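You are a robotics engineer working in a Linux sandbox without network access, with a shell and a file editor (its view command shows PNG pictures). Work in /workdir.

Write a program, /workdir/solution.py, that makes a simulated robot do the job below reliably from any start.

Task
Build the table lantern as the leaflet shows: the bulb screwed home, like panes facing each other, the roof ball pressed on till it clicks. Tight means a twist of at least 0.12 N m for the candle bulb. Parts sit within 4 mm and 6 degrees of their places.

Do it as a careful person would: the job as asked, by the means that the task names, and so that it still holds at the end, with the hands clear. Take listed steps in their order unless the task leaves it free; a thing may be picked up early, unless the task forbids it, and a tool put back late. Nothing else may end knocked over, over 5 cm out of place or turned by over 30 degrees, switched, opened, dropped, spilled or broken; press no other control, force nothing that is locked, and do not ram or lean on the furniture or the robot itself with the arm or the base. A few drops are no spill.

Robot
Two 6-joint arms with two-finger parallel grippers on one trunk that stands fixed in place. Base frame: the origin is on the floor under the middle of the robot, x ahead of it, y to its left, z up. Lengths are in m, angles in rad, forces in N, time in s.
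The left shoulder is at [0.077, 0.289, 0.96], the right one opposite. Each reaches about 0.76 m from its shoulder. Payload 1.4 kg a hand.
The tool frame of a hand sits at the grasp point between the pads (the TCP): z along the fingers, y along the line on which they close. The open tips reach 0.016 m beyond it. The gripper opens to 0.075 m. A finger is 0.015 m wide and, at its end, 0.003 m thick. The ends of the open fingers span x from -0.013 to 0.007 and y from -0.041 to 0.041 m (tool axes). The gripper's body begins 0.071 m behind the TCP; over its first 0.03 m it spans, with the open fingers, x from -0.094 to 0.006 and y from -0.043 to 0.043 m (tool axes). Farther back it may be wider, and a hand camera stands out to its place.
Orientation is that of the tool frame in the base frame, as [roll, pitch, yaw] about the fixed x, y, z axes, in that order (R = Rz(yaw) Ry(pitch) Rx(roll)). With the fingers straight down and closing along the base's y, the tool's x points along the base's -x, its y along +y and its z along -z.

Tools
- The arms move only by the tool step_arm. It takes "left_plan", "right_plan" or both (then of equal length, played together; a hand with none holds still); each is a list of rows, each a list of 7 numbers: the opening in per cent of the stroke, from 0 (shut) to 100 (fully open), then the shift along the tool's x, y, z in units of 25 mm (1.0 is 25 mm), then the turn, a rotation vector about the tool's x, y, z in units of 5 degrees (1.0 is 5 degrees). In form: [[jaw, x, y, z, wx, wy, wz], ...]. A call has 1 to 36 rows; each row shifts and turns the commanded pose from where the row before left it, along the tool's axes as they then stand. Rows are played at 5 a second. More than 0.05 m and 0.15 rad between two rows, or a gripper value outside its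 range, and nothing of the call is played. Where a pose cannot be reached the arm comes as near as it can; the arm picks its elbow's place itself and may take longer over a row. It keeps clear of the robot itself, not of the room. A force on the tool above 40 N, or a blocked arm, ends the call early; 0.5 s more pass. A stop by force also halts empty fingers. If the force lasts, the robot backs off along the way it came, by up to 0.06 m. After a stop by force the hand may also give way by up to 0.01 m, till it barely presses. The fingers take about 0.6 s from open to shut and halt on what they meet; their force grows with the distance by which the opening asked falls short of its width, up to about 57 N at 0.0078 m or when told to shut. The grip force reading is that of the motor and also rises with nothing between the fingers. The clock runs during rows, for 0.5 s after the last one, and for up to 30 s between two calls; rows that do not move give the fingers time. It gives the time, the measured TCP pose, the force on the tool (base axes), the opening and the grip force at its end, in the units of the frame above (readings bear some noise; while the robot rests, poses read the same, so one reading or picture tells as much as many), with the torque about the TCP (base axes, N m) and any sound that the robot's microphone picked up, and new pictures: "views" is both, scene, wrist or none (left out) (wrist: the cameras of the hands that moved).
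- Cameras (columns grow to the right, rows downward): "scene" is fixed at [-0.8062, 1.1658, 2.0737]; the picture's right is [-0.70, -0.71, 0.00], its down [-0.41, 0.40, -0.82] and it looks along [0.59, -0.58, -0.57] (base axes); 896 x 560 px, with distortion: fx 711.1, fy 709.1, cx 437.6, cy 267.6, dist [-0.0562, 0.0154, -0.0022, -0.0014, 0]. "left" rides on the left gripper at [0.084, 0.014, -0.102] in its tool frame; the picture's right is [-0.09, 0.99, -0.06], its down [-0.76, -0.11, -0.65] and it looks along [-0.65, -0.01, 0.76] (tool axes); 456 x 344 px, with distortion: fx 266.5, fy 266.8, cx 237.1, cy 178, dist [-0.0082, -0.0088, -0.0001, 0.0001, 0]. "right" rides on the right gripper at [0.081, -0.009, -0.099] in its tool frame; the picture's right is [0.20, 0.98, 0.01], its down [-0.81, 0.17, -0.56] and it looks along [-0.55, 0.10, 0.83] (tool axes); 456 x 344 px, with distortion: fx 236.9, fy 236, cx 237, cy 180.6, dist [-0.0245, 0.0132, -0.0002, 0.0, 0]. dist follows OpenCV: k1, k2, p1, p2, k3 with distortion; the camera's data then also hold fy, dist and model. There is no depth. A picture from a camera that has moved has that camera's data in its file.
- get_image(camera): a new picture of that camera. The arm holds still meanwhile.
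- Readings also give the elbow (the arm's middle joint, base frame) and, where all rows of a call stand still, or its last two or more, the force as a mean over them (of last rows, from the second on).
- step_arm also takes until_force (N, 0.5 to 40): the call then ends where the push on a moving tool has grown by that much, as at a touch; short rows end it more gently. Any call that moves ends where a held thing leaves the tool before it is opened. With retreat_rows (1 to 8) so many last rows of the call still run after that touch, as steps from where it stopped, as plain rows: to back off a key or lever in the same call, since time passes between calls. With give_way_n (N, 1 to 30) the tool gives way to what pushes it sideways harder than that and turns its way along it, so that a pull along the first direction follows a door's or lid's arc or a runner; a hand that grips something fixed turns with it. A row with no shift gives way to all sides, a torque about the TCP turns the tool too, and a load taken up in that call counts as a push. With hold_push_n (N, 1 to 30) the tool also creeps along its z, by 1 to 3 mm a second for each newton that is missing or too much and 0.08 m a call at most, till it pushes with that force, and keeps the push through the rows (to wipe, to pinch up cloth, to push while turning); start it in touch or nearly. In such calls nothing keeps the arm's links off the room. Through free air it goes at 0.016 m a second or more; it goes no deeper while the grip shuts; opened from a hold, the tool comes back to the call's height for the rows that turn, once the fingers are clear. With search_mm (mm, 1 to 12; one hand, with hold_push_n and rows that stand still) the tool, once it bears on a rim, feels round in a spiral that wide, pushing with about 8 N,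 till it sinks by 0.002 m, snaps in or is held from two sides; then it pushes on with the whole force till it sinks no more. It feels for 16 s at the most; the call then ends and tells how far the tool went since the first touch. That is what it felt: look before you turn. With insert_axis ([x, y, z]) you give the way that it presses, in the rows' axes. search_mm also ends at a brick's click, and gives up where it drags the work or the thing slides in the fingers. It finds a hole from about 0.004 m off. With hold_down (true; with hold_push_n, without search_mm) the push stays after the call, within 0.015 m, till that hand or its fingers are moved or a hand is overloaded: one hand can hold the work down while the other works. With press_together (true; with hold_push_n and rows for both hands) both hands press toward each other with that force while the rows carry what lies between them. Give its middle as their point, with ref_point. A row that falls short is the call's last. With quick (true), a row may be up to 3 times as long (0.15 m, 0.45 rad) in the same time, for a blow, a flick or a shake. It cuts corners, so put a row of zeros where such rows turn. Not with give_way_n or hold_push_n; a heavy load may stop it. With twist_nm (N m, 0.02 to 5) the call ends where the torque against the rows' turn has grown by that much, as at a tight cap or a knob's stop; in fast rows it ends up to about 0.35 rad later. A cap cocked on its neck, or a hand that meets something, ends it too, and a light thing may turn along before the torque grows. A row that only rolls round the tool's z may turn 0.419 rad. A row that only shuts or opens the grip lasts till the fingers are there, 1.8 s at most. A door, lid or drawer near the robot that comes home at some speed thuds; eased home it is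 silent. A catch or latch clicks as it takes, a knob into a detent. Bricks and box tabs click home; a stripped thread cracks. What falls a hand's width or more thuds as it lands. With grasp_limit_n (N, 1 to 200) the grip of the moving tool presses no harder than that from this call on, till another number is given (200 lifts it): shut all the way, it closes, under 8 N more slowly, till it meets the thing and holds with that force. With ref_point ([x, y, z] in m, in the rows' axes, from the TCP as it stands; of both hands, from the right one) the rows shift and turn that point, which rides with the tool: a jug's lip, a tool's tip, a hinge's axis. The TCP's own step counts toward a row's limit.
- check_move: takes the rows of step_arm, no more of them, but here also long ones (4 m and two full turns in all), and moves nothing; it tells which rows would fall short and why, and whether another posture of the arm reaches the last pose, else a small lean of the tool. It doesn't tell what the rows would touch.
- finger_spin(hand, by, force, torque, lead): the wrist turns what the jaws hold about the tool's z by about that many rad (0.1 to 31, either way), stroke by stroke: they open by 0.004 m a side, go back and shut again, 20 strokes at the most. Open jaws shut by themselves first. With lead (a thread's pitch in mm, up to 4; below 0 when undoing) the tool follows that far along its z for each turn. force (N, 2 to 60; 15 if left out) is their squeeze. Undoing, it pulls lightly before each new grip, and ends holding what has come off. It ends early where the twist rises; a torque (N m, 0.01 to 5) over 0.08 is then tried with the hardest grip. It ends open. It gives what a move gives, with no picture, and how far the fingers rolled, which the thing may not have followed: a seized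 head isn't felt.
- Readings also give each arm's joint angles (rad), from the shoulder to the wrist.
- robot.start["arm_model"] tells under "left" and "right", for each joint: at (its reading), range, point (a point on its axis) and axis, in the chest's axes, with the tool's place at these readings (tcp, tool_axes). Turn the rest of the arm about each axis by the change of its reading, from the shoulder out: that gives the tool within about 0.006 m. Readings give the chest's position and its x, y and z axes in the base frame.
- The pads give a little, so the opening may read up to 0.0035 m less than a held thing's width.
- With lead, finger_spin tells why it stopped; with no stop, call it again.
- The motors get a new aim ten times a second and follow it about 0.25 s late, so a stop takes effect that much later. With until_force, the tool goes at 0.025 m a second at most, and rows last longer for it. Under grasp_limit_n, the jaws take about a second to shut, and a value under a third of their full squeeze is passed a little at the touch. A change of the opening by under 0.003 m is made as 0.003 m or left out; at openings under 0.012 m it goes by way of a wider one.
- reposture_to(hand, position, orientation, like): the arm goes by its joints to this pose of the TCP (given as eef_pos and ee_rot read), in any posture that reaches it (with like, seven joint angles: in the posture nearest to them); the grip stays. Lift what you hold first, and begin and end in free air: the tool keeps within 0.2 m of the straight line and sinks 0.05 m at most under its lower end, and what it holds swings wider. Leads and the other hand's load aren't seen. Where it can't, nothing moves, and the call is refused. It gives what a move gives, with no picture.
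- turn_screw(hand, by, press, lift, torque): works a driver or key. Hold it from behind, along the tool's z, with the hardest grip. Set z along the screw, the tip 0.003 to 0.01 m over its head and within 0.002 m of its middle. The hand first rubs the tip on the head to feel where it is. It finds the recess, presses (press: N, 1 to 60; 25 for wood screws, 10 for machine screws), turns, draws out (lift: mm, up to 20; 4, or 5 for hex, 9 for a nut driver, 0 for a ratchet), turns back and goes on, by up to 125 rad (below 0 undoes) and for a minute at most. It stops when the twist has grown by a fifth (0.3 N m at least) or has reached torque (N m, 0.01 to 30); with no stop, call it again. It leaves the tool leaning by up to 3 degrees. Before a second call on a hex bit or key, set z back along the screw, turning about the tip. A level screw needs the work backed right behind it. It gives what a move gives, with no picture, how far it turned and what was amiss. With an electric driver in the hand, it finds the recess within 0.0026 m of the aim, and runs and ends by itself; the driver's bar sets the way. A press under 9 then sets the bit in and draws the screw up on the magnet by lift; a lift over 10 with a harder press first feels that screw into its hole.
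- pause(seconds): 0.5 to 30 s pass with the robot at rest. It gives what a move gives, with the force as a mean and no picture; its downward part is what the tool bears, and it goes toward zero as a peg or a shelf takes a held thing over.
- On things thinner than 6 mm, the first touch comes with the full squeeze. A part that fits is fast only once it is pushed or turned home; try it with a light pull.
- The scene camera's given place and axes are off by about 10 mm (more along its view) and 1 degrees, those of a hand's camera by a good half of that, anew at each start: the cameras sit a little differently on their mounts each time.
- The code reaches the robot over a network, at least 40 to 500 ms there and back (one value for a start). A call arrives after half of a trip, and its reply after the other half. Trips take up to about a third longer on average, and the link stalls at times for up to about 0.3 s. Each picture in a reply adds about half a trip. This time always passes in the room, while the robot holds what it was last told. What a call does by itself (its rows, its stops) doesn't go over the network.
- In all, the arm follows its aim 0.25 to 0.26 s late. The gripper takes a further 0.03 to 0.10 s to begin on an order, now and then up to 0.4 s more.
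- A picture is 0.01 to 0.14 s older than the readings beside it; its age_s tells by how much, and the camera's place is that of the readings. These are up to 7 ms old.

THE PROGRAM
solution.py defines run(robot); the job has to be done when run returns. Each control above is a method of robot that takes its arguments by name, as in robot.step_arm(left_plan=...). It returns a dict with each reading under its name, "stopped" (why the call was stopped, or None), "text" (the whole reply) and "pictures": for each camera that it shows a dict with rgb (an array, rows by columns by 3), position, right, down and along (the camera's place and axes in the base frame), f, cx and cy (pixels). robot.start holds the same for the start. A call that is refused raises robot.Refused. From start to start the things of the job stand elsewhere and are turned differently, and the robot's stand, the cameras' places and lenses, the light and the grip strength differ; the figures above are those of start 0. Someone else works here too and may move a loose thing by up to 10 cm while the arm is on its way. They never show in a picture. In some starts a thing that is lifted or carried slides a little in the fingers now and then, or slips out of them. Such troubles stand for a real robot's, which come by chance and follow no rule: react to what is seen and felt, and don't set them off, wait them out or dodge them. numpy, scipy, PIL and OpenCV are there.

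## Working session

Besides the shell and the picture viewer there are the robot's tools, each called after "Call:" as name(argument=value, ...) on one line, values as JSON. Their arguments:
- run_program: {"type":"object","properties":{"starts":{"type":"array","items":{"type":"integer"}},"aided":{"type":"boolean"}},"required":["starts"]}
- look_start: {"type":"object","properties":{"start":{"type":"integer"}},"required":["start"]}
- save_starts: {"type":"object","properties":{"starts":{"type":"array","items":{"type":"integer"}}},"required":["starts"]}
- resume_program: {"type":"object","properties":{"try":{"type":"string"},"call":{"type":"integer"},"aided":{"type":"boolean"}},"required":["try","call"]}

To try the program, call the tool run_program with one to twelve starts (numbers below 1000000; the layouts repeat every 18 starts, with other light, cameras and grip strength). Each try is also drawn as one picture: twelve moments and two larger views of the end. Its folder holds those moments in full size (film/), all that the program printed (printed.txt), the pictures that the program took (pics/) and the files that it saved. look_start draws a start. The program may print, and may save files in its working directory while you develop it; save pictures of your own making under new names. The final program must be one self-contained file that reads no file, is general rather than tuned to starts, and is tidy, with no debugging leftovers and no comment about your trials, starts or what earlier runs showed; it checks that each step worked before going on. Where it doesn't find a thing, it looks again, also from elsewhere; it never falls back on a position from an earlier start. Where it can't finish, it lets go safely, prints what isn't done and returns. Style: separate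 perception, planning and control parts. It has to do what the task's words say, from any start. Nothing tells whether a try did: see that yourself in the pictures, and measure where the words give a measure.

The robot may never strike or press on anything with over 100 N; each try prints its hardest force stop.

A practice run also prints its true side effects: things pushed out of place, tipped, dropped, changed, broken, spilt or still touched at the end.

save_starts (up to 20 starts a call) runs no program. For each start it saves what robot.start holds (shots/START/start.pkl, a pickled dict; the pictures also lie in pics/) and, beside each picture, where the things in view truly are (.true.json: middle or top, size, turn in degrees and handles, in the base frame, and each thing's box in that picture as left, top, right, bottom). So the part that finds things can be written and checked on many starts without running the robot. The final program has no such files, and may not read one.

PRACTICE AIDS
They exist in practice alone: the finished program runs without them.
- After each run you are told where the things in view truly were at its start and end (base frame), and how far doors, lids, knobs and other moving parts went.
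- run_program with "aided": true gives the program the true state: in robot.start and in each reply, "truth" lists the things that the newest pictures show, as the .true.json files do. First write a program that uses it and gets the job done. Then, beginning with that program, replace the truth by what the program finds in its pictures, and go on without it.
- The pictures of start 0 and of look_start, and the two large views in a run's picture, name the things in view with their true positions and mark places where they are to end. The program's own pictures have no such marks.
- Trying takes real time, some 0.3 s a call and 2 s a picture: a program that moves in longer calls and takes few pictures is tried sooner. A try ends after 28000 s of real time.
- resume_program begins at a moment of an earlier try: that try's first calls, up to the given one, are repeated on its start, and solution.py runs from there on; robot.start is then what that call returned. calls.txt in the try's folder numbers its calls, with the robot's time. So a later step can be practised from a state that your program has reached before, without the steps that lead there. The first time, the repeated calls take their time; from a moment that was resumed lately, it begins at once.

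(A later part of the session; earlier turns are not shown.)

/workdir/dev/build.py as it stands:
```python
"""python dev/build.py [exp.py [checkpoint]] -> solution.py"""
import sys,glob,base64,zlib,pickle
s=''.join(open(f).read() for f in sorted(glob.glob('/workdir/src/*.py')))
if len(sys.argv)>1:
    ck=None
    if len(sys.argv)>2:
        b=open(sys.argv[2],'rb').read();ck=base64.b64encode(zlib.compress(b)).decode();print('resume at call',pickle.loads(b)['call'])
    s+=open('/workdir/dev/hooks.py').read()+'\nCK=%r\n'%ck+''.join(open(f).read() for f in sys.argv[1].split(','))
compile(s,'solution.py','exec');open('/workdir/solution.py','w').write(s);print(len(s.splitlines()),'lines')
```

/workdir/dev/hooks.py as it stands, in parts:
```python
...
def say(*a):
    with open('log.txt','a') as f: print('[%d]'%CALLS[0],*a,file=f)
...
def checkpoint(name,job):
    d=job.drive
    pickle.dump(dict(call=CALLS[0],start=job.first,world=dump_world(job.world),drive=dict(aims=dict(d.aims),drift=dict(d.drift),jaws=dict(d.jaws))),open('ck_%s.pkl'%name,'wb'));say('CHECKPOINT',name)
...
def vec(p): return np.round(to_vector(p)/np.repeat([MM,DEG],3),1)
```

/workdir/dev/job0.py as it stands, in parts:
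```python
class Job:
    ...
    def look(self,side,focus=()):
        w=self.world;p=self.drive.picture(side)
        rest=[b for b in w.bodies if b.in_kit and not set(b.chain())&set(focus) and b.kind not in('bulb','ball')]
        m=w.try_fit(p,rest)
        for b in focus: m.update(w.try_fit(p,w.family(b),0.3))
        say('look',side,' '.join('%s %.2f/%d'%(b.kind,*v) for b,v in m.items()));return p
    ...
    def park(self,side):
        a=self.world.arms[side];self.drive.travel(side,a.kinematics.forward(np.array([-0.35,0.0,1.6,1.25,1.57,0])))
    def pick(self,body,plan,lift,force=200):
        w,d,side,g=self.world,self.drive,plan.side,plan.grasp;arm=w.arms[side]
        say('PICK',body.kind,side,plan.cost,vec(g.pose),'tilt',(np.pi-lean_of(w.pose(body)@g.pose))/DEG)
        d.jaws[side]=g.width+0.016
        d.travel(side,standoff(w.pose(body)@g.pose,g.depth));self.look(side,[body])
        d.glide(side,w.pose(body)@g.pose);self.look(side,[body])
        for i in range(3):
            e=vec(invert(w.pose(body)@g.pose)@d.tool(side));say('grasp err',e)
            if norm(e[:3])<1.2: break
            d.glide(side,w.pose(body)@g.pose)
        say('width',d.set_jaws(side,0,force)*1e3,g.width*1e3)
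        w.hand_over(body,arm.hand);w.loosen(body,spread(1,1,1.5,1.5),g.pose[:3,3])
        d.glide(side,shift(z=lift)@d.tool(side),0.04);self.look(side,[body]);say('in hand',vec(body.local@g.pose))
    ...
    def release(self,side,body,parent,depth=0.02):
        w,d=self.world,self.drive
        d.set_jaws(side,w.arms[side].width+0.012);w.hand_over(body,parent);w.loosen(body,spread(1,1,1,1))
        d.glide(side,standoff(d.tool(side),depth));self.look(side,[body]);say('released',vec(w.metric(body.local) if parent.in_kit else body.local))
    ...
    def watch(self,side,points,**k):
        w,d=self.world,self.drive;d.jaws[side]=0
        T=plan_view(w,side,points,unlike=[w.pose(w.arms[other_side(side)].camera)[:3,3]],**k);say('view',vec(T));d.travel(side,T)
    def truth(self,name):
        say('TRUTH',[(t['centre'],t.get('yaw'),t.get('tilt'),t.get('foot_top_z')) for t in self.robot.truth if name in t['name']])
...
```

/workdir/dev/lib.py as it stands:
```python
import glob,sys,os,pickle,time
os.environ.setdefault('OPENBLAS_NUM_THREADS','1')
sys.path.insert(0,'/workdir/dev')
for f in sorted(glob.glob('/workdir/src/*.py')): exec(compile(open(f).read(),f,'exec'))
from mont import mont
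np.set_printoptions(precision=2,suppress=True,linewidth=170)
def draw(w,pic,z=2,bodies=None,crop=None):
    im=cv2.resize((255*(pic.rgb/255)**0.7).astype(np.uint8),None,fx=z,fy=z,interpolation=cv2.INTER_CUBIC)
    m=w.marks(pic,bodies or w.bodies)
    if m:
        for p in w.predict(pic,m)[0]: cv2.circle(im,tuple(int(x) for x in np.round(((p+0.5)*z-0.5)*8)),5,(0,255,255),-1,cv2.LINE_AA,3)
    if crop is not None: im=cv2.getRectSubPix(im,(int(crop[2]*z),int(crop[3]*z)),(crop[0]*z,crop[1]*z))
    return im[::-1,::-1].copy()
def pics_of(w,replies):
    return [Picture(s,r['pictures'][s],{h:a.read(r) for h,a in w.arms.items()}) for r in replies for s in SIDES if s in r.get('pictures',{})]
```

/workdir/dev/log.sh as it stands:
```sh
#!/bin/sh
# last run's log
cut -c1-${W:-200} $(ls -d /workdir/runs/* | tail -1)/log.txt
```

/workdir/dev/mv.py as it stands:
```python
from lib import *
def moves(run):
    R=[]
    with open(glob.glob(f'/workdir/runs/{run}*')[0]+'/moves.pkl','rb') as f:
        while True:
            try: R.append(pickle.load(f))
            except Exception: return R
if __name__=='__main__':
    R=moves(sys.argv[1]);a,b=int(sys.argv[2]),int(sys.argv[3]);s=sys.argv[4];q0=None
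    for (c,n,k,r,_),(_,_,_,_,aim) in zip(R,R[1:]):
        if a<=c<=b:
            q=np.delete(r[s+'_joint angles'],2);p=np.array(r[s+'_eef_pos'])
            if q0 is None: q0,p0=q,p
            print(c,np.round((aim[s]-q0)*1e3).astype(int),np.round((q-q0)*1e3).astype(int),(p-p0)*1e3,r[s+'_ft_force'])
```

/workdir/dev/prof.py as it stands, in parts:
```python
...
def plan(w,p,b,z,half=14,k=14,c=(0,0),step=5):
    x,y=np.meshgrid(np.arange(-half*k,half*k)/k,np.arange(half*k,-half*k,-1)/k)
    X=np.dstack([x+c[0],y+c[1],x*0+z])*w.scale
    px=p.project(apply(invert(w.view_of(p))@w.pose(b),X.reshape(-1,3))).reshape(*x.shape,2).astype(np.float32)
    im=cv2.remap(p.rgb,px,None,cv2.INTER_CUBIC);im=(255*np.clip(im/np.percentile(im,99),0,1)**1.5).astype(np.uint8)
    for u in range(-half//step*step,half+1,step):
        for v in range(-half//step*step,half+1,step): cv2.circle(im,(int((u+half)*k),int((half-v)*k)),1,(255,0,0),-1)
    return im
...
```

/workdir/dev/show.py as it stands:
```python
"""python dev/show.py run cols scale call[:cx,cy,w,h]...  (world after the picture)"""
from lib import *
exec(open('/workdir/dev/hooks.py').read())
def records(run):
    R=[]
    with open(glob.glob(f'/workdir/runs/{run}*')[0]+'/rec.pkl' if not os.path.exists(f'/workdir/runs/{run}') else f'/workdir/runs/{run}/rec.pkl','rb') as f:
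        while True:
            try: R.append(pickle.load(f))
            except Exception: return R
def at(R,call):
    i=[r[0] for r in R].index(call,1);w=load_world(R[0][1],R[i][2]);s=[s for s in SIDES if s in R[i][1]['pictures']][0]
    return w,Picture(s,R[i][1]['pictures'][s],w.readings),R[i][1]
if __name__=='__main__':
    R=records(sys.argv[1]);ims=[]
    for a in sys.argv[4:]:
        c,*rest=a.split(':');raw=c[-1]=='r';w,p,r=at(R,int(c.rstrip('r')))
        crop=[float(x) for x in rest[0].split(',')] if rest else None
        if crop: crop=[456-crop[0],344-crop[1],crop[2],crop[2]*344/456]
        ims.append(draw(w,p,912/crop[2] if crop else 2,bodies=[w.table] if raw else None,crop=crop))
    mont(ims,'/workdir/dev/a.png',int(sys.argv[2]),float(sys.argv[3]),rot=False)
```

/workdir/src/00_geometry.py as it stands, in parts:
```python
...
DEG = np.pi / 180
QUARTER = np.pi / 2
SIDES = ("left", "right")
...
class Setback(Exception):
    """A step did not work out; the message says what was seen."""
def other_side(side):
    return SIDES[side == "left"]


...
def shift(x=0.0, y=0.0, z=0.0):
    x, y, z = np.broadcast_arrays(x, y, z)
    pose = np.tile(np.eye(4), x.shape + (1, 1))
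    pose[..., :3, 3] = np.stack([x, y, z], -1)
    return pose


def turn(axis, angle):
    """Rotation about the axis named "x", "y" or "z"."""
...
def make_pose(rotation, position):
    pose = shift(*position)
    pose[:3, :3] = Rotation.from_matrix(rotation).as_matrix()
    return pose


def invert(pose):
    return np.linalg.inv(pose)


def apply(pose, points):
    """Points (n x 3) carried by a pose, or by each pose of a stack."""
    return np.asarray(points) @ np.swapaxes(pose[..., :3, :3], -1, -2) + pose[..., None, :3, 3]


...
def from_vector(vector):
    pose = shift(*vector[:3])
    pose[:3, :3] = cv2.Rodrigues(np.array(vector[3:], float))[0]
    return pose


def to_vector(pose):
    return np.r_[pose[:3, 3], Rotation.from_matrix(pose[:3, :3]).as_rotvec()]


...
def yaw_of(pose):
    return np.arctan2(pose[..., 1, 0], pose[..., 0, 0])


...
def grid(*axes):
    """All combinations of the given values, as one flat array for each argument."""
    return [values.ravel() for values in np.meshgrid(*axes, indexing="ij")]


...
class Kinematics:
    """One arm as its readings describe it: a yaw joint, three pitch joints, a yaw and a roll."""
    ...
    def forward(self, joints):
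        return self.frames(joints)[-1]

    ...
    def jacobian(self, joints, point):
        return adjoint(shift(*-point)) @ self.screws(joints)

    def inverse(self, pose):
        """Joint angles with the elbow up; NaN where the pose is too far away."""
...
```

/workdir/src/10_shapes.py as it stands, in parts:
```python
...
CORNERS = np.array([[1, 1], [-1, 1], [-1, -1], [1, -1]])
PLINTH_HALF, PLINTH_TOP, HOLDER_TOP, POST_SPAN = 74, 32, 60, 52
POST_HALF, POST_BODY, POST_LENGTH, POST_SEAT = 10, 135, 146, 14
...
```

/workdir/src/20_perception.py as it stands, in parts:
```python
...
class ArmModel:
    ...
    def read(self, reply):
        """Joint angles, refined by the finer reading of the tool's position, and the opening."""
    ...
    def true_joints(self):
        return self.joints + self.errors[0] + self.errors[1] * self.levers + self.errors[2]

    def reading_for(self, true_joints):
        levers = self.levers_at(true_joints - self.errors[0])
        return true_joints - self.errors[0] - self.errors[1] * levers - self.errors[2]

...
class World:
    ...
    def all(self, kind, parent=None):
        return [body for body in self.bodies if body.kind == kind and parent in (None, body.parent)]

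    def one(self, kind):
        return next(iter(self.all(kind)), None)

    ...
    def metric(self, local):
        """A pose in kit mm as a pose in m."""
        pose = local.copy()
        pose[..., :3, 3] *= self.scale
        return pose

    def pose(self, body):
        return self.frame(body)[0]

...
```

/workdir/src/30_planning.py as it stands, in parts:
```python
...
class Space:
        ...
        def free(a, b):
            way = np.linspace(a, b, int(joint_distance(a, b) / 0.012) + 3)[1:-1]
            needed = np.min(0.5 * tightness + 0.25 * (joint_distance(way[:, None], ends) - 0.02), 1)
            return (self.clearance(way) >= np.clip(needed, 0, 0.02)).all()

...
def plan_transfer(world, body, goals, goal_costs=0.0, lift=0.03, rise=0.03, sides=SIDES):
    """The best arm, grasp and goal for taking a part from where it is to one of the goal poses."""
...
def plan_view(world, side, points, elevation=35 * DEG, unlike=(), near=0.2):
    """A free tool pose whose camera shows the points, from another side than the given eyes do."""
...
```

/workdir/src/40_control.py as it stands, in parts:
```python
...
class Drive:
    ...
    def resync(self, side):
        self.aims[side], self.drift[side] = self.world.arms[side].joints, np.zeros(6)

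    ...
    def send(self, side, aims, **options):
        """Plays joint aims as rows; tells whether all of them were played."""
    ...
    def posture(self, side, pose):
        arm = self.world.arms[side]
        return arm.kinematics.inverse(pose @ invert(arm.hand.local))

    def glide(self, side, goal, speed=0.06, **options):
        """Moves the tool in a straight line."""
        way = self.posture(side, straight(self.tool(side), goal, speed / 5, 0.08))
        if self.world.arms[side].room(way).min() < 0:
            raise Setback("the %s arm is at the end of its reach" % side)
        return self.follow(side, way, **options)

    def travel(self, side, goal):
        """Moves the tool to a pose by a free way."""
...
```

```bash
cd /workdir/dev && cat > t6.py <<'E'
from mv import *
from show import records
R=moves('018');st=records('018')[0][1];k=Kinematics(st['arm_model']['left'],np.round(st['chest position'],3))
for c,n,a,r,_ in R[::6]:
    q=np.delete(r['left_joint angles'],2);T=make_pose(Rotation.from_euler('xyz',r['left_ee_rot']).as_matrix(),r['left_eef_pos'])
    print(c,r['left_ee_rot'],r['chest position'],(k.inverse(T)-q)*1e3,to_vector(invert(k.forward(q))@T)*1e3)
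E
python t6.py
```

```text
191 [3.114, 0.143, 1.754] [0.0001, 0.0002, 0.96] [ 0.76 -0.36  0.12  0.68 -0.08 -0.55] [-0.07 -0.29 -0.07  0.51  0.18  1.25]
200 [-3.1, 0.15, -3.126] [0.0001, 0.0002, 0.96] [ 0.08 -1.64  2.36 -1.48  0.24 -1.83] [ 0.2   0.31 -0.04  0.4  -0.7   1.85]
210 [-3.101, 0.159, -3.131] [0.0001, 0.0002, 0.96] [-0.11 -0.19  0.81 -0.17 -0.01 -0.84] [ 0.15  0.24  0.09 -0.33  0.31  0.76]
216 [-3.103, 0.161, -3.14] [0.0001, 0.0002, 0.96] [-0.43 -0.83 -1.32  0.62 -1.23  0.78] [-0.24 -0.28 -0.61  1.88 -0.19 -1.34]
222 [-3.106, 0.164, -3.131] [0.0001, 0.0002, 0.96] [-0.34 -0.73  0.3  -1.01  0.03 -1.24] [-0.23  0.02 -0.16  0.96 -1.02  0.77]
228 [-3.106, 0.164, -3.126] [0.0001, 0.0002, 0.96] [-0.58 -0.96  0.22 -0.72 -0.01 -1.48] [-0.28  0.11 -0.26  0.96 -1.02  0.77]
234 [-3.107, 0.162, -3.124] [0.0001, 0.0002, 0.96] [ 0.24  0.63  1.66 -0.56 -0.64 -0.4 ] [ 0.55  0.23  0.51 -0.76  1.67  0.79]
240 [-3.116, 0.155, -3.127] [0.0001, 0.0002, 0.96] [-0.65  1.01 -2.13  1.06  0.31  1.  ] [-0.44 -0.06 -0.12 -0.28 -0.28 -1.65]
246 [-3.108, 0.162, -3.126] [0.0001, 0.0002, 0.96] [-0.08  0.7  -2.08  0.81  0.01 -0.64] [-0.3  -0.21 -0.24  0.39 -0.41  0.51]
252 [-3.112, 0.159, -3.128] [0.0001, 0.0002, 0.96] [-0.67 -0.01 -0.49 -0.34  0.28 -0.66] [-0.36  0.08 -0.08  0.3  -0.8  -0.08]
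258 [-3.115, 0.155, -3.127] [0.0001, 0.0002, 0.96] [ 0.37  0.27  0.3   0.56 -0.5  -0.04] [ 0.38  0.07  0.08 -0.4   1.15  0.51]
264 [-3.109, 0.162, -3.126] [0.0001, 0.0002, 0.96] [-1.26  0.51 -1.09  0.62  0.54  0.25] [-0.49  0.28 -0.03 -0.61 -0.41 -1.49]
270 [-3.107, 0.164, -3.126] [0.0001, 0.0002, 0.96] [-0.19 -1.19 -0.93  0.23  0.46 -1.01] [-0.38 -0.06 -0.59  1.   -1.65  0.65]
276 [-3.108, 0.16, -3.126] [0.0001, 0.0002, 0.96] [-2.24 -1.23  0.06 -0.2  -1.72 -0.59] [-0.51  0.31 -0.39  1.83  0.21 -1.74]
282 [-3.11, 0.161, -3.126] [0.0001, 0.0002, 0.96] [-0.89 -1.62  0.44  0.67  0.57  0.78] [-0.21  0.41 -0.44 -0.17 -0.79 -1.71]
288 [-3.103, 0.166, -3.124] [0.0001, 0.0002, 0.96] [-0.25 -1.45 -0.61  1.07 -0.61  0.44] [-0.08 -0.03 -0.67  1.09 -0.26 -0.78]
294 [-3.103, 0.166, -3.122] [0.0001, 0.0002, 0.96] [-0.19 -0.18  0.25 -0.06 -0.6   0.5 ] [ 0.08  0.03 -0.04  0.37  0.43 -0.69]
300 [-3.113, 0.169, -3.123] [0.0001, 0.0002, 0.96] [-0.45 -0.39  1.06 -0.64 -0.67 -0.35] [ 0.1   0.19  0.08  0.37  0.49 -0.09]
306 [-3.107, 0.162, -3.127] [0.0001, 0.0002, 0.96] [-0.95  0.8  -1.6   0.97  0.51 -0.55] [-0.45  0.2  -0.07 -0.62 -0.29 -0.37]
312 [-3.105, 0.159, -3.128] [0.0001, 0.0002, 0.96] [ 0.11  1.55 -0.43  1.71 -0.02 -0.33] [ 0.39  0.3   0.35 -1.98  1.98  0.69]
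318 [-3.103, 0.161, -3.123] [0.0001, 0.0002, 0.96] [-0.8  -0.7   2.32 -1.08  0.86 -0.6 ] [ 0.03  0.65  0.3  -1.1  -0.28 -0.14]
324 [-3.103, 0.159, -3.126] [0.0001, 0.0002, 0.96] [-1.23 -0.88  0.68 -0.18 -1.05 -1.8 ] [-0.13  0.36 -0.16  0.81  0.45  0.56]
330 [-3.105, 0.161, -3.131] [0.0001, 0.0002, 0.96] [ 0.26 -0.06 -1.06  0.3   1.02 -0.35] [-0.24 -0.09 -0.25 -0.08 -1.3   0.54]
```

```bash
cd /workdir
cat > dev/e6.py <<'E'
def post_seat(k): return shift(*CORNERS[k]*POST_SPAN,POST_SEAT)@turn('z',k*QUARTER)
def experiment(job,w,d):
    pl=w.one('plinth');b=w.all('post')[1];side='left'
    mouth=lambda:w.pose(pl)@w.metric(post_seat(1)@shift(z=PLINTH_TOP-POST_SEAT))
    err=lambda:to_vector(invert(mouth())@w.pose(b))
    go=lambda z,sp=0.02:d.glide(side,mouth()@from_vector(bias)@shift(z=z)@invert(b.local),sp)
    bias=np.zeros(6);n=0
    for i in range(12):
        go(0.010);go(0.003);job.look('left',[b]);job.look('right',[b]);e0=err()
        go(-0.005);e=err();say('TRY',vec(from_vector(e0)),vec(from_vector(e)),'bias',bias[:2]*1e3)
        if e[2]>-0.002: bias[:2]-=0.7*e[:2]
        else: n+=1
        if n>=5: break
    go(-0.012);say('E',vec(from_vector(err())));go(-0.02);say('E',vec(from_vector(err())));go(-0.028);say('E',vec(from_vector(err())))
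    job.look('right',[b]);job.truth('post');checkpoint('post1in',job)
    for f in (8,16,25):
        d.send(side,np.array([d.aims[side]]*12),hold_push_n=f);say('PUSH',f,vec(from_vector(err())),list(d.reply));d.resync(side)
        job.look('right',[b]);job.truth('post')
    go(-0.010);say('PULL',vec(from_vector(err())));job.look('right',[b]);job.truth('post');job.truth('plinth')
E
python dev/build.py dev/job0.py,dev/e6.py runs/018_start0/ck_post1.pkl && python dev/mock.py
```

```text
resume at call 207
1317 lines
mock ok: 0] w0.0 0
[243] PULL [-0.5 -3.4 -6.2 -0.6  0.2  0.4]
[244] look right plinth 0.00/216 post rack 0.00/50 post 0.00/32 post 0.00/33 post 0.00/17 frame 0.00/18 post 0.00/69
[244] TRUTH []
[244] TRUTH []
```

Call:
resume_program(try="018_start0", call=207, aided=true)

```text
start 0: the program ran to its end; ended at 691 s after 67 calls; force stops 0; side effects: ln post1 is still touched; picture: runs/019_start0/film.png
truly, at the start (base frame, m): lantern plinth middle [0.515, 0.046, 0.767], turned -87.0 degrees; grooved post middle [0.29, 0.185, 0.814], turned -82.0 degrees; grooved post middle [0.335, 0.191, 0.814], turned 8.0 degrees; grooved post middle [0.381, 0.198, 0.814], turned -172.0 degrees; grooved post middle [0.426, 0.205, 0.814], turned -82.0 degrees; lantern pane middle [0.414, -0.176, 0.799], turned -82.0 degrees; lantern pane middle [0.459, -0.169, 0.799], turned -82.0 degrees; lantern pane middle [0.499, -0.163, 0.799], turned -82.0 degrees; lantern pane middle [0.533, -0.158, 0.799], turned -82.0 degrees; top frame middle [0.337, -0.049, 0.745], turned -75.0 degrees; copper roof middle [0.332, -0.208, 0.768], turned -73.0 degrees; roof ball middle [0.544, -0.073, 0.748], turned -45.0 degrees; brass foot cup middle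 [0.466, -0.509, 0.745], turned -66.0 degrees; glazed ball middle [0.481, -0.382, 0.761], turned -35.0 degrees; black neck sleeve middle [0.447, -0.311, 0.746], turned -115.0 degrees; brass-footed lampholder middle [0.582, -0.503, 0.76], turned 94.0 degrees
truly, at the end (base frame, m): lantern plinth middle [0.351, -0.014, 0.767], turned -3.0 degrees; grooved post middle [0.29, 0.185, 0.814], turned -82.0 degrees; grooved post middle [0.305, 0.038, 0.822], turned 87.0 degrees; grooved post middle [0.381, 0.198, 0.814], turned -172.0 degrees; grooved post middle [0.426, 0.205, 0.814], turned -82.0 degrees; lantern pane middle [0.414, -0.176, 0.799], turned -82.0 degrees; lantern pane middle [0.459, -0.169, 0.799], turned -82.0 degrees; lantern pane middle [0.499, -0.163, 0.799], turned -82.0 degrees; lantern pane middle [0.532, -0.16, 0.799], turned -82.0 degrees; top frame middle [0.367, 0.324, 0.745], turned -1.0 degrees; copper roof middle [0.332, -0.208, 0.768], turned -73.0 degrees; candle bulb middle [0.351, -0.014, 0.821], turned 33.0 degrees; roof ball middle [0.544, -0.073, 0.748], turned -45.0 degrees; leaflet middle [0.736, 0.072, 0.871], turned -77.0 degrees
```

```bash
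cd /workdir; W=330 dev/log.sh | grep TRY;  W=420 dev/log.sh | tail -32 | grep -v look
```

```text
[212] TRY [ 1.1  1.6  4.2  0.  -0.2  0.1] [ 1.2  1.2 -0.3 -0.1 -0.1  0.1] bias [0. 0.]
[217] TRY [-0.4  0.8  3.5  0.3 -0.2  0.1] [ 1.6  1.6 -1.   0.3 -0.4  0.2] bias [-0.82 -0.87]
[222] TRY [-1.1 -0.3  4.5  0.3 -0.1  0.2] [ 0.5 -1.3 -3.4 -0.  -0.5 -0.2] bias [-1.93 -2.01]
[227] TRY [-1.3 -1.3  4.4  0.2 -0.2  0.2] [-3.1 -1.6 -0.6 -0.   0.2 -0.2] bias [-1.93 -2.01]
[232] TRY [-0.3  0.9  3.6  0.1  0.1 -0.1] [ 1.4  0.6 -0.7  0.1 -0.1 -0. ] bias [ 0.25 -0.92]
[237] TRY [ 0.3 -1.3  3.6 -0.2 -0.1  0.1] [ 0.3 -0.5 -4.5 -0.   0.   0.1] bias [-0.7  -1.35]
[242] TRY [ 0.7 -0.1  2.9  0.3 -0.3 -0.1] [ 0.7  0.8 -0.1  0.2 -0.2 -0.1] bias [-0.7  -1.35]
[247] TRY [-0.4 -0.9  4.1  0.1 -0.1  0.1] [ 0.6 -1.2 -2.5  0.1 -0.2 -0. ] bias [-1.21 -1.91]
[252] TRY [-2.5 -0.3  3.7  0.1  0.1 -0.3] [-1.1 -0.2 -0.6  0.2  0.   0. ] bias [-1.21 -1.91]
[257] TRY [-1.1 -0.1  4.2  0.1 -0.  -0.1] [ 0.9 -1.4 -4.8  0.  -0.4  0. ] bias [-0.44 -1.76]
[262] TRY [-0.5 -2.   6.6 -0.1  0.  -0. ] [ 0.6 -0.  -4.3  0.1 -0.   0.2] bias [-0.44 -1.76]
[258]    . step_arm l 6  t667 [304.2  29.5 897.2] [0.1, -0.8, -2.2] [-0.04, -0.04, 0.03] w18.6 57.0
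[259]    . step_arm l 6  t669 [305.2  28.5 897.2] [1.1, -1.7, 0.7] [0.0, 0.02, 0.01] w18.6 57.7
[262]    . step_arm l 5  t672 [303.4  29.3 886.5] [-0.5, 0.9, 2.1] [0.04, 0.01, -0.04] w18.6 57.0
[262] TRY [-0.5 -2.   6.6 -0.1  0.  -0. ] [ 0.6 -0.  -4.3  0.1 -0.   0.2] bias [-0.44 -1.76]
[263]    . step_arm l 6  t674 [304.3  29.2 878.7] [-1.1, 0.4, 0.8] [0.05, 0.03, 0.01] w18.6 56.9
[263] E [  0.9  -0.6 -11.8   0.2  -0.2  -0.1]
[264]    . step_arm l 5  t675 [303.5  27.8 873. ] [-0.4, 0.6, 2.9] [0.05, 0.02, -0.01] w18.6 56.9
[264] E [ -0.5  -0.2 -17.6   0.1  -0.1  -0.1]
[265]    . step_arm l 5  t677 [304.   28.1 872.5] [2.3, -1.6, 7.9] [0.14, 0.0, 0.06] w18.6 57.0
[265] E [ -0.1  -0.6 -18.3   0.1  -0.1  -0. ]
[266] TRUTH [([0.29, 0.185, 0.814], -82.0, 0, [0.744, 0.884]), ([0.305, 0.038, 0.822], 87.0, 0, [0.752, 0.892]), ([0.381, 0.198, 0.814], -172.0, 0, [0.744, 0.884]), ([0.426, 0.205, 0.814], -82.0, 0, [0.744, 0.884])]
[266] CHECKPOINT post1in
[267]    . step_arm l 12 {'hold_push_n': 8} t681 [304.3  28.2 872.2] [1.7, -2.2, 9.7] [0.23, 0.03, 0.06] w18.6 56.8
[267] PUSH 8 [  0.1  -1.6 -18.3   0.1  -0.    0.1] ['stopped', 'text', 't', 'left_eef_pos', 'left_ee_rot', 'left_ft_force', 'left_mean force', 'left_wrist_torque', 'left_gripper_width', 'left_grip_force', 'left_joint angles', 'left_elbow', 'right_eef_pos', 'right_ee_rot', 'right_ft_force', 'right_mean force', 'right_wrist_torque', 'right_gripper_width', 'right_grip_force', 'right_joint angles', 'right_elbow', "left j
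[268] TRUTH [([0.29, 0.185, 0.814], -82.0, 0, [0.744, 0.884]), ([0.305, 0.038, 0.822], 87.0, 0, [0.752, 0.892]), ([0.381, 0.198, 0.814], -172.0, 0, [0.744, 0.884]), ([0.426, 0.205, 0.814], -82.0, 0, [0.744, 0.884])]
[269]    . step_arm l 12 {'hold_push_n': 16} t685 [304.6  28.9 871.5] [0.1, -1.6, 17.0] [0.48, 0.05, 0.09] w18.6 56.6
[269] PUSH 16 [  0.6  -2.2 -19.1  -0.1   0.   -0.2] ['stopped', 'text', 't', 'left_eef_pos', 'left_ee_rot', 'left_ft_force', 'left_mean force', 'left_wrist_torque', 'left_gripper_width', 'left_grip_force', 'left_joint angles', 'left_elbow', 'right_eef_pos', 'right_ee_rot', 'right_ft_force', 'right_mean force', 'right_wrist_torque', 'right_gripper_width', 'right_grip_force', 'right_joint angles', 'right_elbow', "left 
[270] TRUTH [([0.29, 0.185, 0.814], -82.0, 0, [0.744, 0.884]), ([0.305, 0.038, 0.822], 87.0, 0, [0.752, 0.892]), ([0.381, 0.198, 0.814], -172.0, 0, [0.744, 0.884]), ([0.426, 0.205, 0.814], -82.0, 0, [0.744, 0.884])]
[271]    . step_arm l 12 {'hold_push_n': 25} t688 [305.1  28.8 870.1] [-2.0, -0.6, 24.4] [0.67, 0.15, 0.11] w18.6 56.8
[271] PUSH 25 [  0.2  -2.1 -20.3   0.1   0.3  -0.2] ['stopped', 'text', 't', 'left_eef_pos', 'left_ee_rot', 'left_ft_force', 'left_mean force', 'left_wrist_torque', 'left_gripper_width', 'left_grip_force', 'left_joint angles', 'left_elbow', 'right_eef_pos', 'right_ee_rot', 'right_ft_force', 'right_mean force', 'right_wrist_torque', 'right_gripper_width', 'right_grip_force', 'right_joint angles', 'right_elbow', "left 
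[272] TRUTH [([0.29, 0.185, 0.814], -82.0, 0, [0.744, 0.884]), ([0.305, 0.038, 0.822], 87.0, 0, [0.752, 0.892]), ([0.381, 0.198, 0.814], -172.0, 0, [0.744, 0.884]), ([0.426, 0.205, 0.814], -82.0, 0, [0.744, 0.884])]
[273]    . step_arm l 5  t691 [304.5  28.5 871. ] [-3.8, 3.4, 15.8] [0.48, 0.16, -0.02] w18.6 57.4
[273] PULL [ -0.7  -1.3 -19.7   0.    0.3  -0.3]
[274] TRUTH [([0.29, 0.185, 0.814], -82.0, 0, [0.744, 0.884]), ([0.305, 0.038, 0.822], 87.0, 0, [0.752, 0.892]), ([0.381, 0.198, 0.814], -172.0, 0, [0.744, 0.884]), ([0.426, 0.205, 0.814], -82.0, 0, [0.744, 0.884])]
[274] TRUTH [([0.351, -0.014, 0.767], -3.0, 0, [0.738, 0.796])]
```

```bash
cd /workdir/dev && python - <<'E'
from mv import *
R=moves('019')
for c,n,a,r,_ in R:
    if c in (271,): print(r['text'])
E
python mv.py 019 208 232 left
```

```text
t: 688.5
left_eef_pos: [0.3051, 0.0288, 0.8701]
left_ee_rot: [-3.096, 0.157, -3.14]
left_ft_force: [-2.0, -0.6, 24.4]
left_mean force: [-1.3, 0.24, 23.18]
left_wrist_torque: [0.67, 0.15, 0.11]
left_gripper_width: 0.0186
left_grip_force: 56.8
left_joint angles: [0.787, 0.408, 0.0, 1.758, 0.833, 1.651, 0.782]
left_elbow: [0.1482, 0.2111, 1.2018]
right_eef_pos: [0.2849, -0.1052, 0.8649]
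right_ee_rot: [3.007, 0.836, -1.742]
right_ft_force: [2.6, 0.4, -0.2]
right_mean force: [2.52, 0.21, -0.33]
right_wrist_torque: [-0.06, 0.03, -0.01]
right_gripper_width: 0.0
right_grip_force: 43.9
right_joint angles: [0.407, -0.009, 0.0, 2.447, 0.291, 0.812, -0.885]
right_elbow: [0.0759, -0.2931, 1.2241]
left joints allow a turn about the tool's z of: [1.222, -1.222]
chest position: [-0.0002, 0.0002, 0.96]
chest axes: [[1.0, 0.0, 0.0003], [0.0, 1.0, 0.0], [-0.0003, 0.0, 1.0]]
208 [-2  9 -1  0  5  2] [0 0 0 0 0 0] [0. 0. 0.] [0.5, -1.5, 1.2]
209 [ -2  16  18 -26  -3  -6] [  2   4  16 -17  -2   0] [-0.9 -0.1 -5.1] [-0.4, 0.0, 1.3]
212 [ -3  26  39 -56  -5  -8] [  2   7  30 -37  -2   0] [-0.7  0.3 -9.6] [-0.4, -0.3, 2.7]
213 [ -5  19 -17   7  -7 -10] [ -2  14 -13  12  -6  -7] [ 0.2  0.2 -1.9] [-5.3, 4.5, -1.4]
214 [  2   6  12 -25   2   0] [  0  14   4 -14  -6  -1] [ 0.4 -1.6 -5.7] [1.7, -1.9, 0.4]
217 [ -1  30  32 -54   2  -9] [  0  16  20 -28  -4  -1] [ -0.1  -0.1 -10.2] [-0.6, 0.5, 3.7]
218 [ -2   4 -26   9  -6 -11] [  0  12 -19  12  -6  -7] [ 1.  -1.3  0.1] [1.8, -2.3, -1.5]
219 [ -2  27   3 -23  -3  -1] [-2 17 -5 -9 -6 -1] [ 1.6 -1.9 -5. ] [-0.5, 0.6, 1.6]
222 [ -2  36  24 -52   2  -9] [  0  24  18 -38   1  -7] [  2.3  -1.2 -12.9] [-0.7, 0.3, 1.2]
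223 [ -3   4 -26   9  -6  -2] [ -4  23 -22  14  -4  -7] [ 1.9 -0.9 -2.1] [0.0, -0.6, -2.0]
224 [  4   2   3 -23  -6  -1] [  0  19  -7 -11  -6  -5] [ 1.8 -2.9 -4.5] [2.8, -3.1, 0.1]
227 [  4  35  24 -53  -7 -12] [  2  21   9 -37  -9 -10] [ 1.7 -4.  -9.6] [3.4, -2.3, 4.7]
228 [ -3  -5 -14   5   0 -14] [ -2   7  -7   7  -2 -10] [ 0.1  0.7 -0.6] [-1.1, -0.4, -1.5]
229 [ -3  18  15 -27  -8 -15] [ -2   7  13 -23  -9 -10] [ 0.3 -0.6 -5.7] [-0.4, -0.2, 0.9]
232 [ -5  28  36 -57   1 -15] [ -4  10  27 -37  -6 -10] [  0.7   0.3 -10.2] [0.1, -0.6, 4.9]
```

```bash
cd /workdir/dev && cat > t7.py <<'E'
from mv import *
from show import records
R=moves('018');st=records('018')[0][1]
for s in SIDES:
    k=Kinematics(st['arm_model'][s],np.round(st['chest position'],3));T=[];L=[]
    for (c,n,a,r,_),(_,_,_,_,aim) in zip(R,R[1:]):
        if c<208: continue
        q=np.delete(r[s+'_joint angles'],2);J=k.jacobian(q,np.array(r[s+'_eef_pos']))
        T.append(-J.T@np.r_[r[s+'_ft_force'],r[s+'_wrist_torque']]);L.append(aim[s]-q)
        if s=='left' and (225<c<250 or 292<c<299): print(c,np.round(L[-1]*1e3).astype(int),np.round(T[-1]/[80,80,80,10,10,10]*1e3).astype(int))
    T=np.array(T);L=np.array(L);print(s,T.std(0))
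    if s=='left':
        for j in range(6):
            p=np.polyfit(L[:,j],T[:,j],1);print(j,p,(T[:,j]-np.polyval(p,L[:,j])).std())
E
python t7.py
```

```text
226 [-6  6 -8 -1  1 -4] [  -5   -8  -20 -104    9   14]
227 [-4  6 -8 -1  1 -4] [  -3   -6  -20 -115    8   12]
228 [-1  6 -8 -1  1 -4] [ -1  -6 -15 -81   6   7]
229 [-1  2 -1 -6  1 -4] [  -1  -13  -30 -147   -2   19]
230 [-1  2 -1 -6  1 -4] [  0  -6 -14 -70  -2   4]
231 [ 1  4 -1 -6  1 -4] [  2   1  -4 -32  -5  -2]
232 [-1  6 -1 -6  1 -4] [ -5  -4  -7 -32  20   0]
233 [-1  8 -1 -4  1 -4] [ -3   1  -6 -46  13   5]
234 [ 1  9 -1 -4  1 -4] [-2  2  1 -4  8 -5]
235 [ 1 11 -1 -4  1 -4] [ -2   4   1 -17   8  -1]
236 [ 1 11 -3 -1  1 -4] [ -1   7   0 -39   5   1]
237 [ 1 13 -3 -1  1 -4] [ -2   2  -2 -26   6   3]
238 [ 3 10 -5 -1  1 -4] [  -4  -11  -31 -173    8   20]
239 [ 1  8 -5 -3  1 -4] [ -3  -3  -9 -51  10   7]
240 [ -1 -12  -5  -4   1  -2] [ 0 -2  8 71  1 -9]
241 [ -1 -14  -5  -4   1  -2] [-2 -5  2 36  4 -5]
242 [  1 -16  -5  -4   1  -2] [  1 -10  -9  -8  -8   6]
243 [ -1 -13  -5  -1   1  -4] [ 0 -5  2 39 -2 -4]
244 [ -1 -11  -5  -1   1  -2] [-1 -2  9 79  5 -9]
245 [ -1 -13  -5  -1   1  -2] [  4  -2   9  80 -15 -10]
246 [ -1 -15  -5  -3   1  -4] [  6 -11 -17 -66 -29  20]
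247 [ 1 -7 -6  1  1 -2] [ -1   5  27 168  10 -28]
248 [ 1 -9 -5  3  1 -2] [ 3 -1  7 62 -8 -7]
249 [-1 11 -6 -1  1 -2] [ 2  3 10 54 -8 -7]
293 [ 3  4 -5  3  6 -2] [ -3  -2  -6 -37   8   2]
294 [ 3  4 -5  3  8 -2] [ -2  -1  -6 -37  12   0]
295 [ 3  1  4 -8  5 -2] [ -5  -1   6  45  18 -13]
296 [ 3 -1  4 -8  6 -2] [  1  -3  -7 -34  -4   5]
297 [ 3 -1  4 -8  7 -2] [  5   0  -6 -42 -16   9]
298 [ 3  1  4 -8  9 -2] [ -3  -3 -10 -52  10   4]
left [0.2  0.35 0.76 0.51 0.09 0.09]
0 [ 0.21 -0.03] 0.19776931276619866
1 [ 5.63 -0.18] 0.3530724237616735
2 [54.86 -0.3 ] 0.7032775304545397
3 [-4.07 -0.32] 0.5122260281464072
4 [ 3.32 -0.  ] 0.09316968695701563
5 [-3.85  0.03] 0.08485498152015108
right [0.16 0.14 0.23 0.11 0.08 0.03]
```

```bash
cd /workdir && cat > dev/e7.py <<'E'
def post_seat(k): return shift(*CORNERS[k]*POST_SPAN,POST_SEAT)@turn('z',k*QUARTER)
def experiment(job,w,d):
    pl=w.one('plinth');b=w.all('post')[1];side='left';arm=w.arms[side]
    M=w.pose(pl)@w.metric(post_seat(1)@shift(z=PLINTH_TOP-POST_SEAT+15))
    Rr=turn('z',yaw_of(M)+45*DEG)[:3,:3]
    def err(): e=to_vector(invert(M)@w.pose(b));return np.r_[Rr@e[:3],Rr@e[3:]]*1e3
    Q=lambda z,*r:arm.reading_for(d.posture(side,M@shift(z=z)@from_vector(np.r_[0,0,0,Rr.T@np.array(r or (0,0,0))])@invert(b.local)))
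    say(job.robot.check_move(left_plan=[[0,0,0,0.1,0,0,0]])['text'])
    def rep(name,a,c,n,m=8):
        E=[];say(name,(c-a)*1e3)
        for i in range(m):
            off=np.random.default_rng(i).normal(size=6)*1.5e-3;J=arm.kinematics.jacobian(arm.true_joints(),M[:3,3]);R4=turn('z',45*DEG)[:3,:3]
            d.send(side,np.linspace(d.aims[side],a+off,4)[1:]);d.send(side,np.r_[np.linspace(a,c,n+1)[1:],[c]]+off);o=J@off*1e3;E.append(err()-np.r_[R4@o[:3],R4@o[3:]])
        E=np.array(E);say('RES',name,'mean',E.mean(0),'std',E.std(0,ddof=1))
    rep('plain10',Q(.010),Q(0),3)
    rep('plain25',Q(.025),Q(0),5)
    rep('screw',Q(.012,.05,.05,0),Q(0),3)
    rep('screw-',Q(.012,.05,-.05,0),Q(0),3)
    rep('screwslow',Q(.012,.05,.05,0),Q(0),10)
    rep('screwfast',Q(.012,.05,.05,0),Q(0),1)
    rep('j2',Q(0)-(0,.045,0,0,0,0),Q(0),3)
E
python dev/build.py dev/job0.py,dev/e7.py runs/018_start0/ck_post1.pkl && python dev/mock.py
```

```text
resume at call 207
1319 lines
mock ok: .9] [0, 0, 0] [0, 0, 0] w0.0 0
[320]    . step_arm l 4  t202 [303.   28.2 905.4] [0, 0, 0] [0, 0, 0] w0.0 0
[320] RES j2 mean [-0.   -0.   -0.03 -0.01  0.24 -0.02] std [0.02 0.01 0.01 0.01 0.06 0.02]
```

Call:
resume_program(try="018_start0", call=207)

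```text
start 0: the program ran to its end; ended at 778 s after 113 calls; force stops 0; side effects: ln post1 is still touched; picture: runs/020_start0/film.png
truly, at the start (base frame, m): lantern plinth middle [0.515, 0.046, 0.767], turned -87.0 degrees; grooved post middle [0.29, 0.185, 0.814], turned -82.0 degrees; grooved post middle [0.335, 0.191, 0.814], turned 8.0 degrees; grooved post middle [0.381, 0.198, 0.814], turned -172.0 degrees; grooved post middle [0.426, 0.205, 0.814], turned -82.0 degrees; lantern pane middle [0.414, -0.176, 0.799], turned -82.0 degrees; lantern pane middle [0.459, -0.169, 0.799], turned -82.0 degrees; lantern pane middle [0.499, -0.163, 0.799], turned -82.0 degrees; lantern pane middle [0.533, -0.158, 0.799], turned -82.0 degrees; top frame middle [0.337, -0.049, 0.745], turned -75.0 degrees; copper roof middle [0.332, -0.208, 0.768], turned -73.0 degrees; roof ball middle [0.544, -0.073, 0.748], turned -45.0 degrees; brass foot cup middle [0.466, -0.509, 0.745], turned -66.0 degrees; glazed ball middle [0.481, -0.382, 0.761], turned -35.0 degrees; black neck sleeve middle [0.447, -0.311, 0.746], turned -115.0 degrees; brass-footed lampholder middle [0.582, -0.503, 0.76], turned 94.0 degrees
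truly, at the end (base frame, m): lantern plinth middle [0.351, -0.014, 0.767], turned -3.0 degrees; grooved post middle [0.29, 0.185, 0.814], turned -82.0 degrees; grooved post middle [0.301, 0.039, 0.853], turned 88.0 degrees; grooved post middle [0.381, 0.198, 0.814], turned -172.0 degrees; grooved post middle [0.426, 0.205, 0.814], turned -82.0 degrees; lantern pane middle [0.414, -0.176, 0.799], turned -82.0 degrees; lantern pane middle [0.459, -0.169, 0.799], turned -82.0 degrees; lantern pane middle [0.499, -0.163, 0.799], turned -82.0 degrees; lantern pane middle [0.532, -0.16, 0.799], turned -82.0 degrees; top frame middle [0.367, 0.324, 0.745], turned -1.0 degrees; copper roof middle [0.332, -0.208, 0.768], turned -73.0 degrees; candle bulb middle [0.351, -0.014, 0.821], turned 33.0 degrees; roof ball middle [0.544, -0.073, 0.748], turned -45.0 degrees; leaflet middle [0.736, 0.072, 0.871], turned -77.0 degrees
```

```bash
cd /workdir; W=330 dev/log.sh | grep -v step_arm
```

```text
[208] every row is in reach
[208] plain10 [  0.27   8.27  29.15 -37.41   0.02   0.27]
[224] RES plain10 mean [-0.88 -1.53  0.59 -4.47  4.05  0.36] std [0.62 0.48 0.7  1.68 2.26 1.8 ]
[224] plain25 [  0.69  18.09  76.03 -94.08   0.06   0.68]
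[240] RES plain25 mean [ 0.18 -1.03  2.86 -4.36 -3.91  1.71] std [0.64 0.41 0.97 1.59 1.42 1.  ]
[240] screw [ -38.08  -60.24  133.4  -127.06  -52.41  -34.16]
[256] RES screw mean [-3.18 -0.47 -3.67  0.99 14.2   5.11] std [0.54 0.58 0.49 1.46 2.79 1.88]
[256] screw- [-39.68  76.94 -52.87  23.16 -54.34 -34.14]
[272] RES screw- mean [-2.9  -0.65  0.16  1.32 -0.31  2.64] std [0.59 0.55 0.45 1.45 1.98 2.78]
[272] screwslow [ -38.08  -60.39  133.56 -127.1   -52.38  -34.17]
[288] RES screwslow mean [-3.96 -0.17 -4.09  3.26 19.68  4.62] std [0.44 0.49 0.47 3.09 2.48 1.65]
[288] screwfast [ -38.08  -60.39  133.56 -127.1   -52.38  -34.17]
[304] RES screwfast mean [-4.83  0.19 -4.87  4.92 20.71  2.57] std [1.21 0.55 0.92 1.78 3.94 1.19]
[304] j2 [ 0. 45.  0.  0.  0.  0.]
[320] RES j2 mean [-2.62 -0.08  0.41 -0.23  0.42  0.66] std [1.65 0.64 1.17 1.96 5.62 0.86]
```

```bash
cd /workdir
cat >> dev/job0.py <<'E'
def post_seat(k): return shift(*CORNERS[k]*POST_SPAN,POST_SEAT)@turn('z',k*QUARTER)
def thread(job,side,b,mouth,eyes,focus=(),sink=0.006,tries=10,tip=np.eye(4)):
    w,d=job.world,job.drive;arm=w.arms[side]
    def way(spin,heights,extra=0):
        return np.array([arm.reading_for(d.posture(side,mouth()@shift(z=h+extra)@from_vector(np.r_[0,0,0,spin*h/0.012])@invert(b.local))) for h in heights])
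    spins=np.array(grid(*[[-0.04,-0.02,0,0.02,0.04]]*3)).T
    spin=max(spins,key=lambda s:min(np.nan_to_num(abs(np.diff(way(s,[0.012,0]),axis=0))/d.LAG).min(),4.5)-10*norm(s))
    move=np.diff(way(spin,[0.012,0]),axis=0)[0];lead=np.sign(move)*d.LAG+d.drift[side];say('spin',spin,move*1e3)
    def stroke(bottom,extra):
        aims=way(spin,np.arange(0.012,bottom-1e-4,-0.002),extra)+lead
        d.send(side,np.r_[np.linspace(d.aims[side],aims[0],5)[1:],aims,aims[-1:]])
    for i in range(tries):
        stroke(0,0.006)
        for s in eyes: job.look(s,list(focus)+[b])
        say('dry',vec(invert(mouth()@shift(z=0.006))@w.pose(b)))
        lead+=(way(spin,[0],0.006)[0]-arm.joints)*max(0.8/(i+1),0.35)
        stroke(-sink,0);e=vec(invert(mouth())@w.pose(b));say('TRY',i,e)
        if e[2]<-sink*550: return True
    raise Setback('no entry')
def lower(job,side,b,goal,speed=0.04):
    job.drive.glide(side,goal@invert(b.local),speed);say('lowered',vec(invert(goal)@job.world.pose(b)))
E
cat > dev/e8.py <<'E'
def experiment(job,w,d):
    pl=w.one('plinth');P=w.all('post');free=[0,2,3]
    for i in (1,0,2,3):
        b=P[i];side='left';k=1
        if i!=1:
            L=np.array([post_seat(k) for k in free]);plan=plan_transfer(w,b,w.pose(pl)@w.metric(L),sides=['left']);k=free.pop(plan.goal)
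            job.park('right');job.pick(b,plan,0.035)
        mouth=lambda:w.pose(pl)@w.metric(post_seat(k)@shift(z=PLINTH_TOP-POST_SEAT))
        if i!=1:
            d.travel(side,mouth()@shift(z=0.018)@invert(b.local));job.look(side,[b])
            job.watch('right',apply(mouth(),np.array([(0,0,3),(0,0,10)])*w.scale),elevation=30*DEG,near=0.19);job.look('right',[b])
        thread(job,side,b,mouth,SIDES)
        lower(job,side,b,mouth()@shift(0.003,0.003,-0.011))
        lower(job,side,b,mouth()@shift(0.003,0.003,-0.024))
        if i==1:
            lower(job,side,b,mouth()@shift(0.003,0.003,-0.05));job.look('right',[b])
            lower(job,side,b,mouth()@shift(0.003,0.003,-0.008));job.look('right',[b]);job.truth('post');job.truth('plinth')
            lower(job,side,b,mouth()@shift(0.003,0.003,-0.022))
        job.release(side,b,pl,0.03);job.look('right',[b]);say('SEATED',vec(w.metric(invert(post_seat(k))@b.local)));job.truth('post');checkpoint('post_%d'%i,job)
E
python dev/build.py dev/job0.py,dev/e8.py runs/018_start0/ck_post1.pkl && time python dev/mock.py
```

```text
resume at call 207
1338 lines
Traceback (most recent call last):
  File "/workdir/solution.py", line 1297, in run
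    try: experiment(job,job.world,job.drive)
         ~~~~~~~~~~^^^^^^^^^^^^^^^^^^^^^^^^^
  File "/workdir/solution.py", line 1330, in experiment
    job.watch('right',apply(mouth(),np.array([(0,0,3),(0,0,10)])*w.scale),elevation=30*DEG,near=0.19);job.look('right',[b])
    ~~~~~~~~~^^^^^^^^^^^^^^^^^^^^^^^^^^^^^^^^^^^^^^^^^^^^^^^^^^^^^^^^^^^^^^^^^^^^^^^^^^^^^^^^^^^^^^^^
  File "/workdir/solution.py", line 1292, in watch
    T=plan_view(w,side,points,unlike=[w.pose(w.arms[other_side(side)].camera)[:3,3]],**k);say('view',vec(T));d.travel(side,T)
                                                                                                             ~~~~~~~~^^^^^^^^
  File "/workdir/solution.py", line 1138, in travel
    waypoints = np.array(Space(self.world, side).route(arm.true_joints(), self.posture(side, goal)))
                         ~~~~~~~~~~~~~~~~~~~~~~~~~~~~~^^^^^^^^^^^^^^^^^^^^^^^^^^^^^^^^^^^^^^^^^^^^^
  File "/workdir/solution.py", line 917, in route
    way = [start, goal] if free(start, goal) else self.explore(start, goal, free)
                                                  ~~~~~~~~~~~~^^^^^^^^^^^^^^^^^^^
  File "/workdir/solution.py", line 942, in explore
    raise Setback("no free way for the arm")
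Setback: no free way for the arm


real	0m12.176s
user	0m11.209s
sys	0m0.263s
```

```bash
cd /workdir && grep -v "look\|step_arm" /tmp/mock/log.txt | cut -c1-150 | head -50
```

```text
[207] spin [-0.02  0.04 -0.02] [ 12.17  66.65 -43.67  21.48  19.15  29.75]
[210] dry [-0.1  0.  -1.4 -0.1 -0.5 -0.1]
[211] TRY 0 [-0.   0.  -6.3  0.6 -1.2  0.6]
[212] lowered [-0.4 -0.5  1.6 -0.2  0.3 -0.2]
[213] lowered [ 1.8  1.6 -3.7  0.2 -0.5  0.1]
[214] lowered [ 2.1  2.1 -3.6  0.4 -0.4 -0.2]
[216] lowered [-1.2 -3.1  3.7 -0.6  0.3  0.2]
[217] TRUTH []
[217] TRUTH []
[218] lowered [ 0.7  3.1 -3.6  0.4 -0.4 -0.5]
[221] released [-55.9  53.6   5.1   0.6   0.   89.5]
[222] SEATED [ 3.7  6.1 -8.4  0.4 -0.4 -0.5]
[222] TRUTH []
[222] CHECKPOINT post_1
[224] PICK post left 0.8515322400241254 [  0.    0.  103.5   0.  172.5   0. ] tilt 7.615696175030212
[228] grasp err [ 1.2 -1.5  2.5  0.2  0.7  0. ]
[229] grasp err [-1.9  1.9 -2.8 -0.4 -0.4  0.3]
[230] grasp err [ 1.7 -1.2  2.5  0.2  0.5 -0.2]
[232] width 0.0 19.17098326027234
[234] in hand [ 1.9 -1.9  2.8  0.4  0.4 -0.3]
[236] view [357.5 -88.2 870.3 -82.5 107.5  38.5]
[239] spin [ 0.   -0.04  0.02] [-13.62  57.44 -45.25  17.93 -27.03 -30.93]
[242] dry [-0.2  0.4 -1.9  0.2  0.3 -0.2]
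[243] TRY 0 [-0.1  0.1 -6.4  0.   1.2 -0.6]
[244] lowered [ 2.   1.   2.1  0.1 -0.5  0.3]
[245] lowered [-2.7  0.5 -4.3  0.3  0.5 -0.4]
[248] released [50.1 53.4  2.4  0.3  0.5 -0.4]
[249] SEATED [  0.3   3.5 -11.1   0.3   0.5  -0.4]
[249] TRUTH []
[249] CHECKPOINT post_0
[251] PICK post left 1.2446315946112398 [   0.     0.   118.9 -123.4  123.4    8.1] tilt 7.5230776157023795
[255] grasp err [ 0.6 -1.6  3.3  0.3  0.6  0. ]
[256] grasp err [-1.5  1.9 -3.6 -0.5 -0.3  0.3]
[257] grasp err [ 1.4 -1.2  3.2  0.3  0.5 -0.2]
[259] width 0.0 19.17098326027234
[261] in hand [ 1.5 -1.9  3.6  0.5  0.3 -0.3]
[264] view [ 381.1 -194.1  844.2  -90.7   90.7   52.4]
[266] spin [ 0.04  0.   -0.02] [ 14.29  59.89 -50.18  21.42  26.43  30.76]
[269] dry [ 0.6 -0.  -1.8 -0.5  0.1 -0.1]
[270] TRY 0 [ 0.1 -0.  -6.4 -1.2  0.   0.6]
[271] lowered [ 1.5  2.3  2.2  0.3  0.2 -0.6]
[272] lowered [ 0.1 -2.8 -4.3 -0.6 -0.1  0.3]
[275] released [ -53.   -50.     2.4   -0.1    0.9 -179.7]
[276] SEATED [  3.1   0.2 -11.   -0.6  -0.1   0.3]
[276] TRUTH []
[276] CHECKPOINT post_2
[277] PICK post left 0.9580189877634897 [  0.    0.  103.5   0.  165.    0. ] tilt 15.087916248218075
[281] grasp err [ 0.9 -1.9  3.7  0.4  0.6 -0. ]
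[282] grasp err [-1.9  2.1 -3.8 -0.5 -0.3  0.4]
[283] grasp err [ 1.8 -1.5  3.5  0.4  0.4 -0.3]
```

```bash
cd /workdir && python - <<'E'
s=open('dev/job0.py').read()
s=s.replace("""        T=plan_view(w,side,points,unlike=[w.pose(w.arms[other_side(side)].camera)[:3,3]],**k);say('view',vec(T));d.travel(side,T)""","""        for i in range(3):
            T=plan_view(w,side,points,unlike=[w.pose(w.arms[other_side(side)].camera)[:3,3]],**k);say('view',vec(T))
            try: return d.travel(side,T)
            except Setback as e: say(e);k['near']*=1.25""")
open('dev/job0.py','w').write(s)
E
python dev/build.py dev/job0.py,dev/e8.py runs/018_start0/ck_post1.pkl && time python dev/mock.py
```

```text
resume at call 207
1341 lines
mock ok: .2  -0.4 -89.9]
[300] look right pane rack 0.00/46 pane 0.00/33 pane 0.00/36 pane 0.00/38 pane 0.00/38 roof 0.00/46
[300] SEATED [ 3.8  3.5 -4.1  0.4 -0.1  0.1]
[300] TRUTH []
[300] CHECKPOINT post_3

real	0m27.343s
user	0m26.449s
sys	0m0.255s
```

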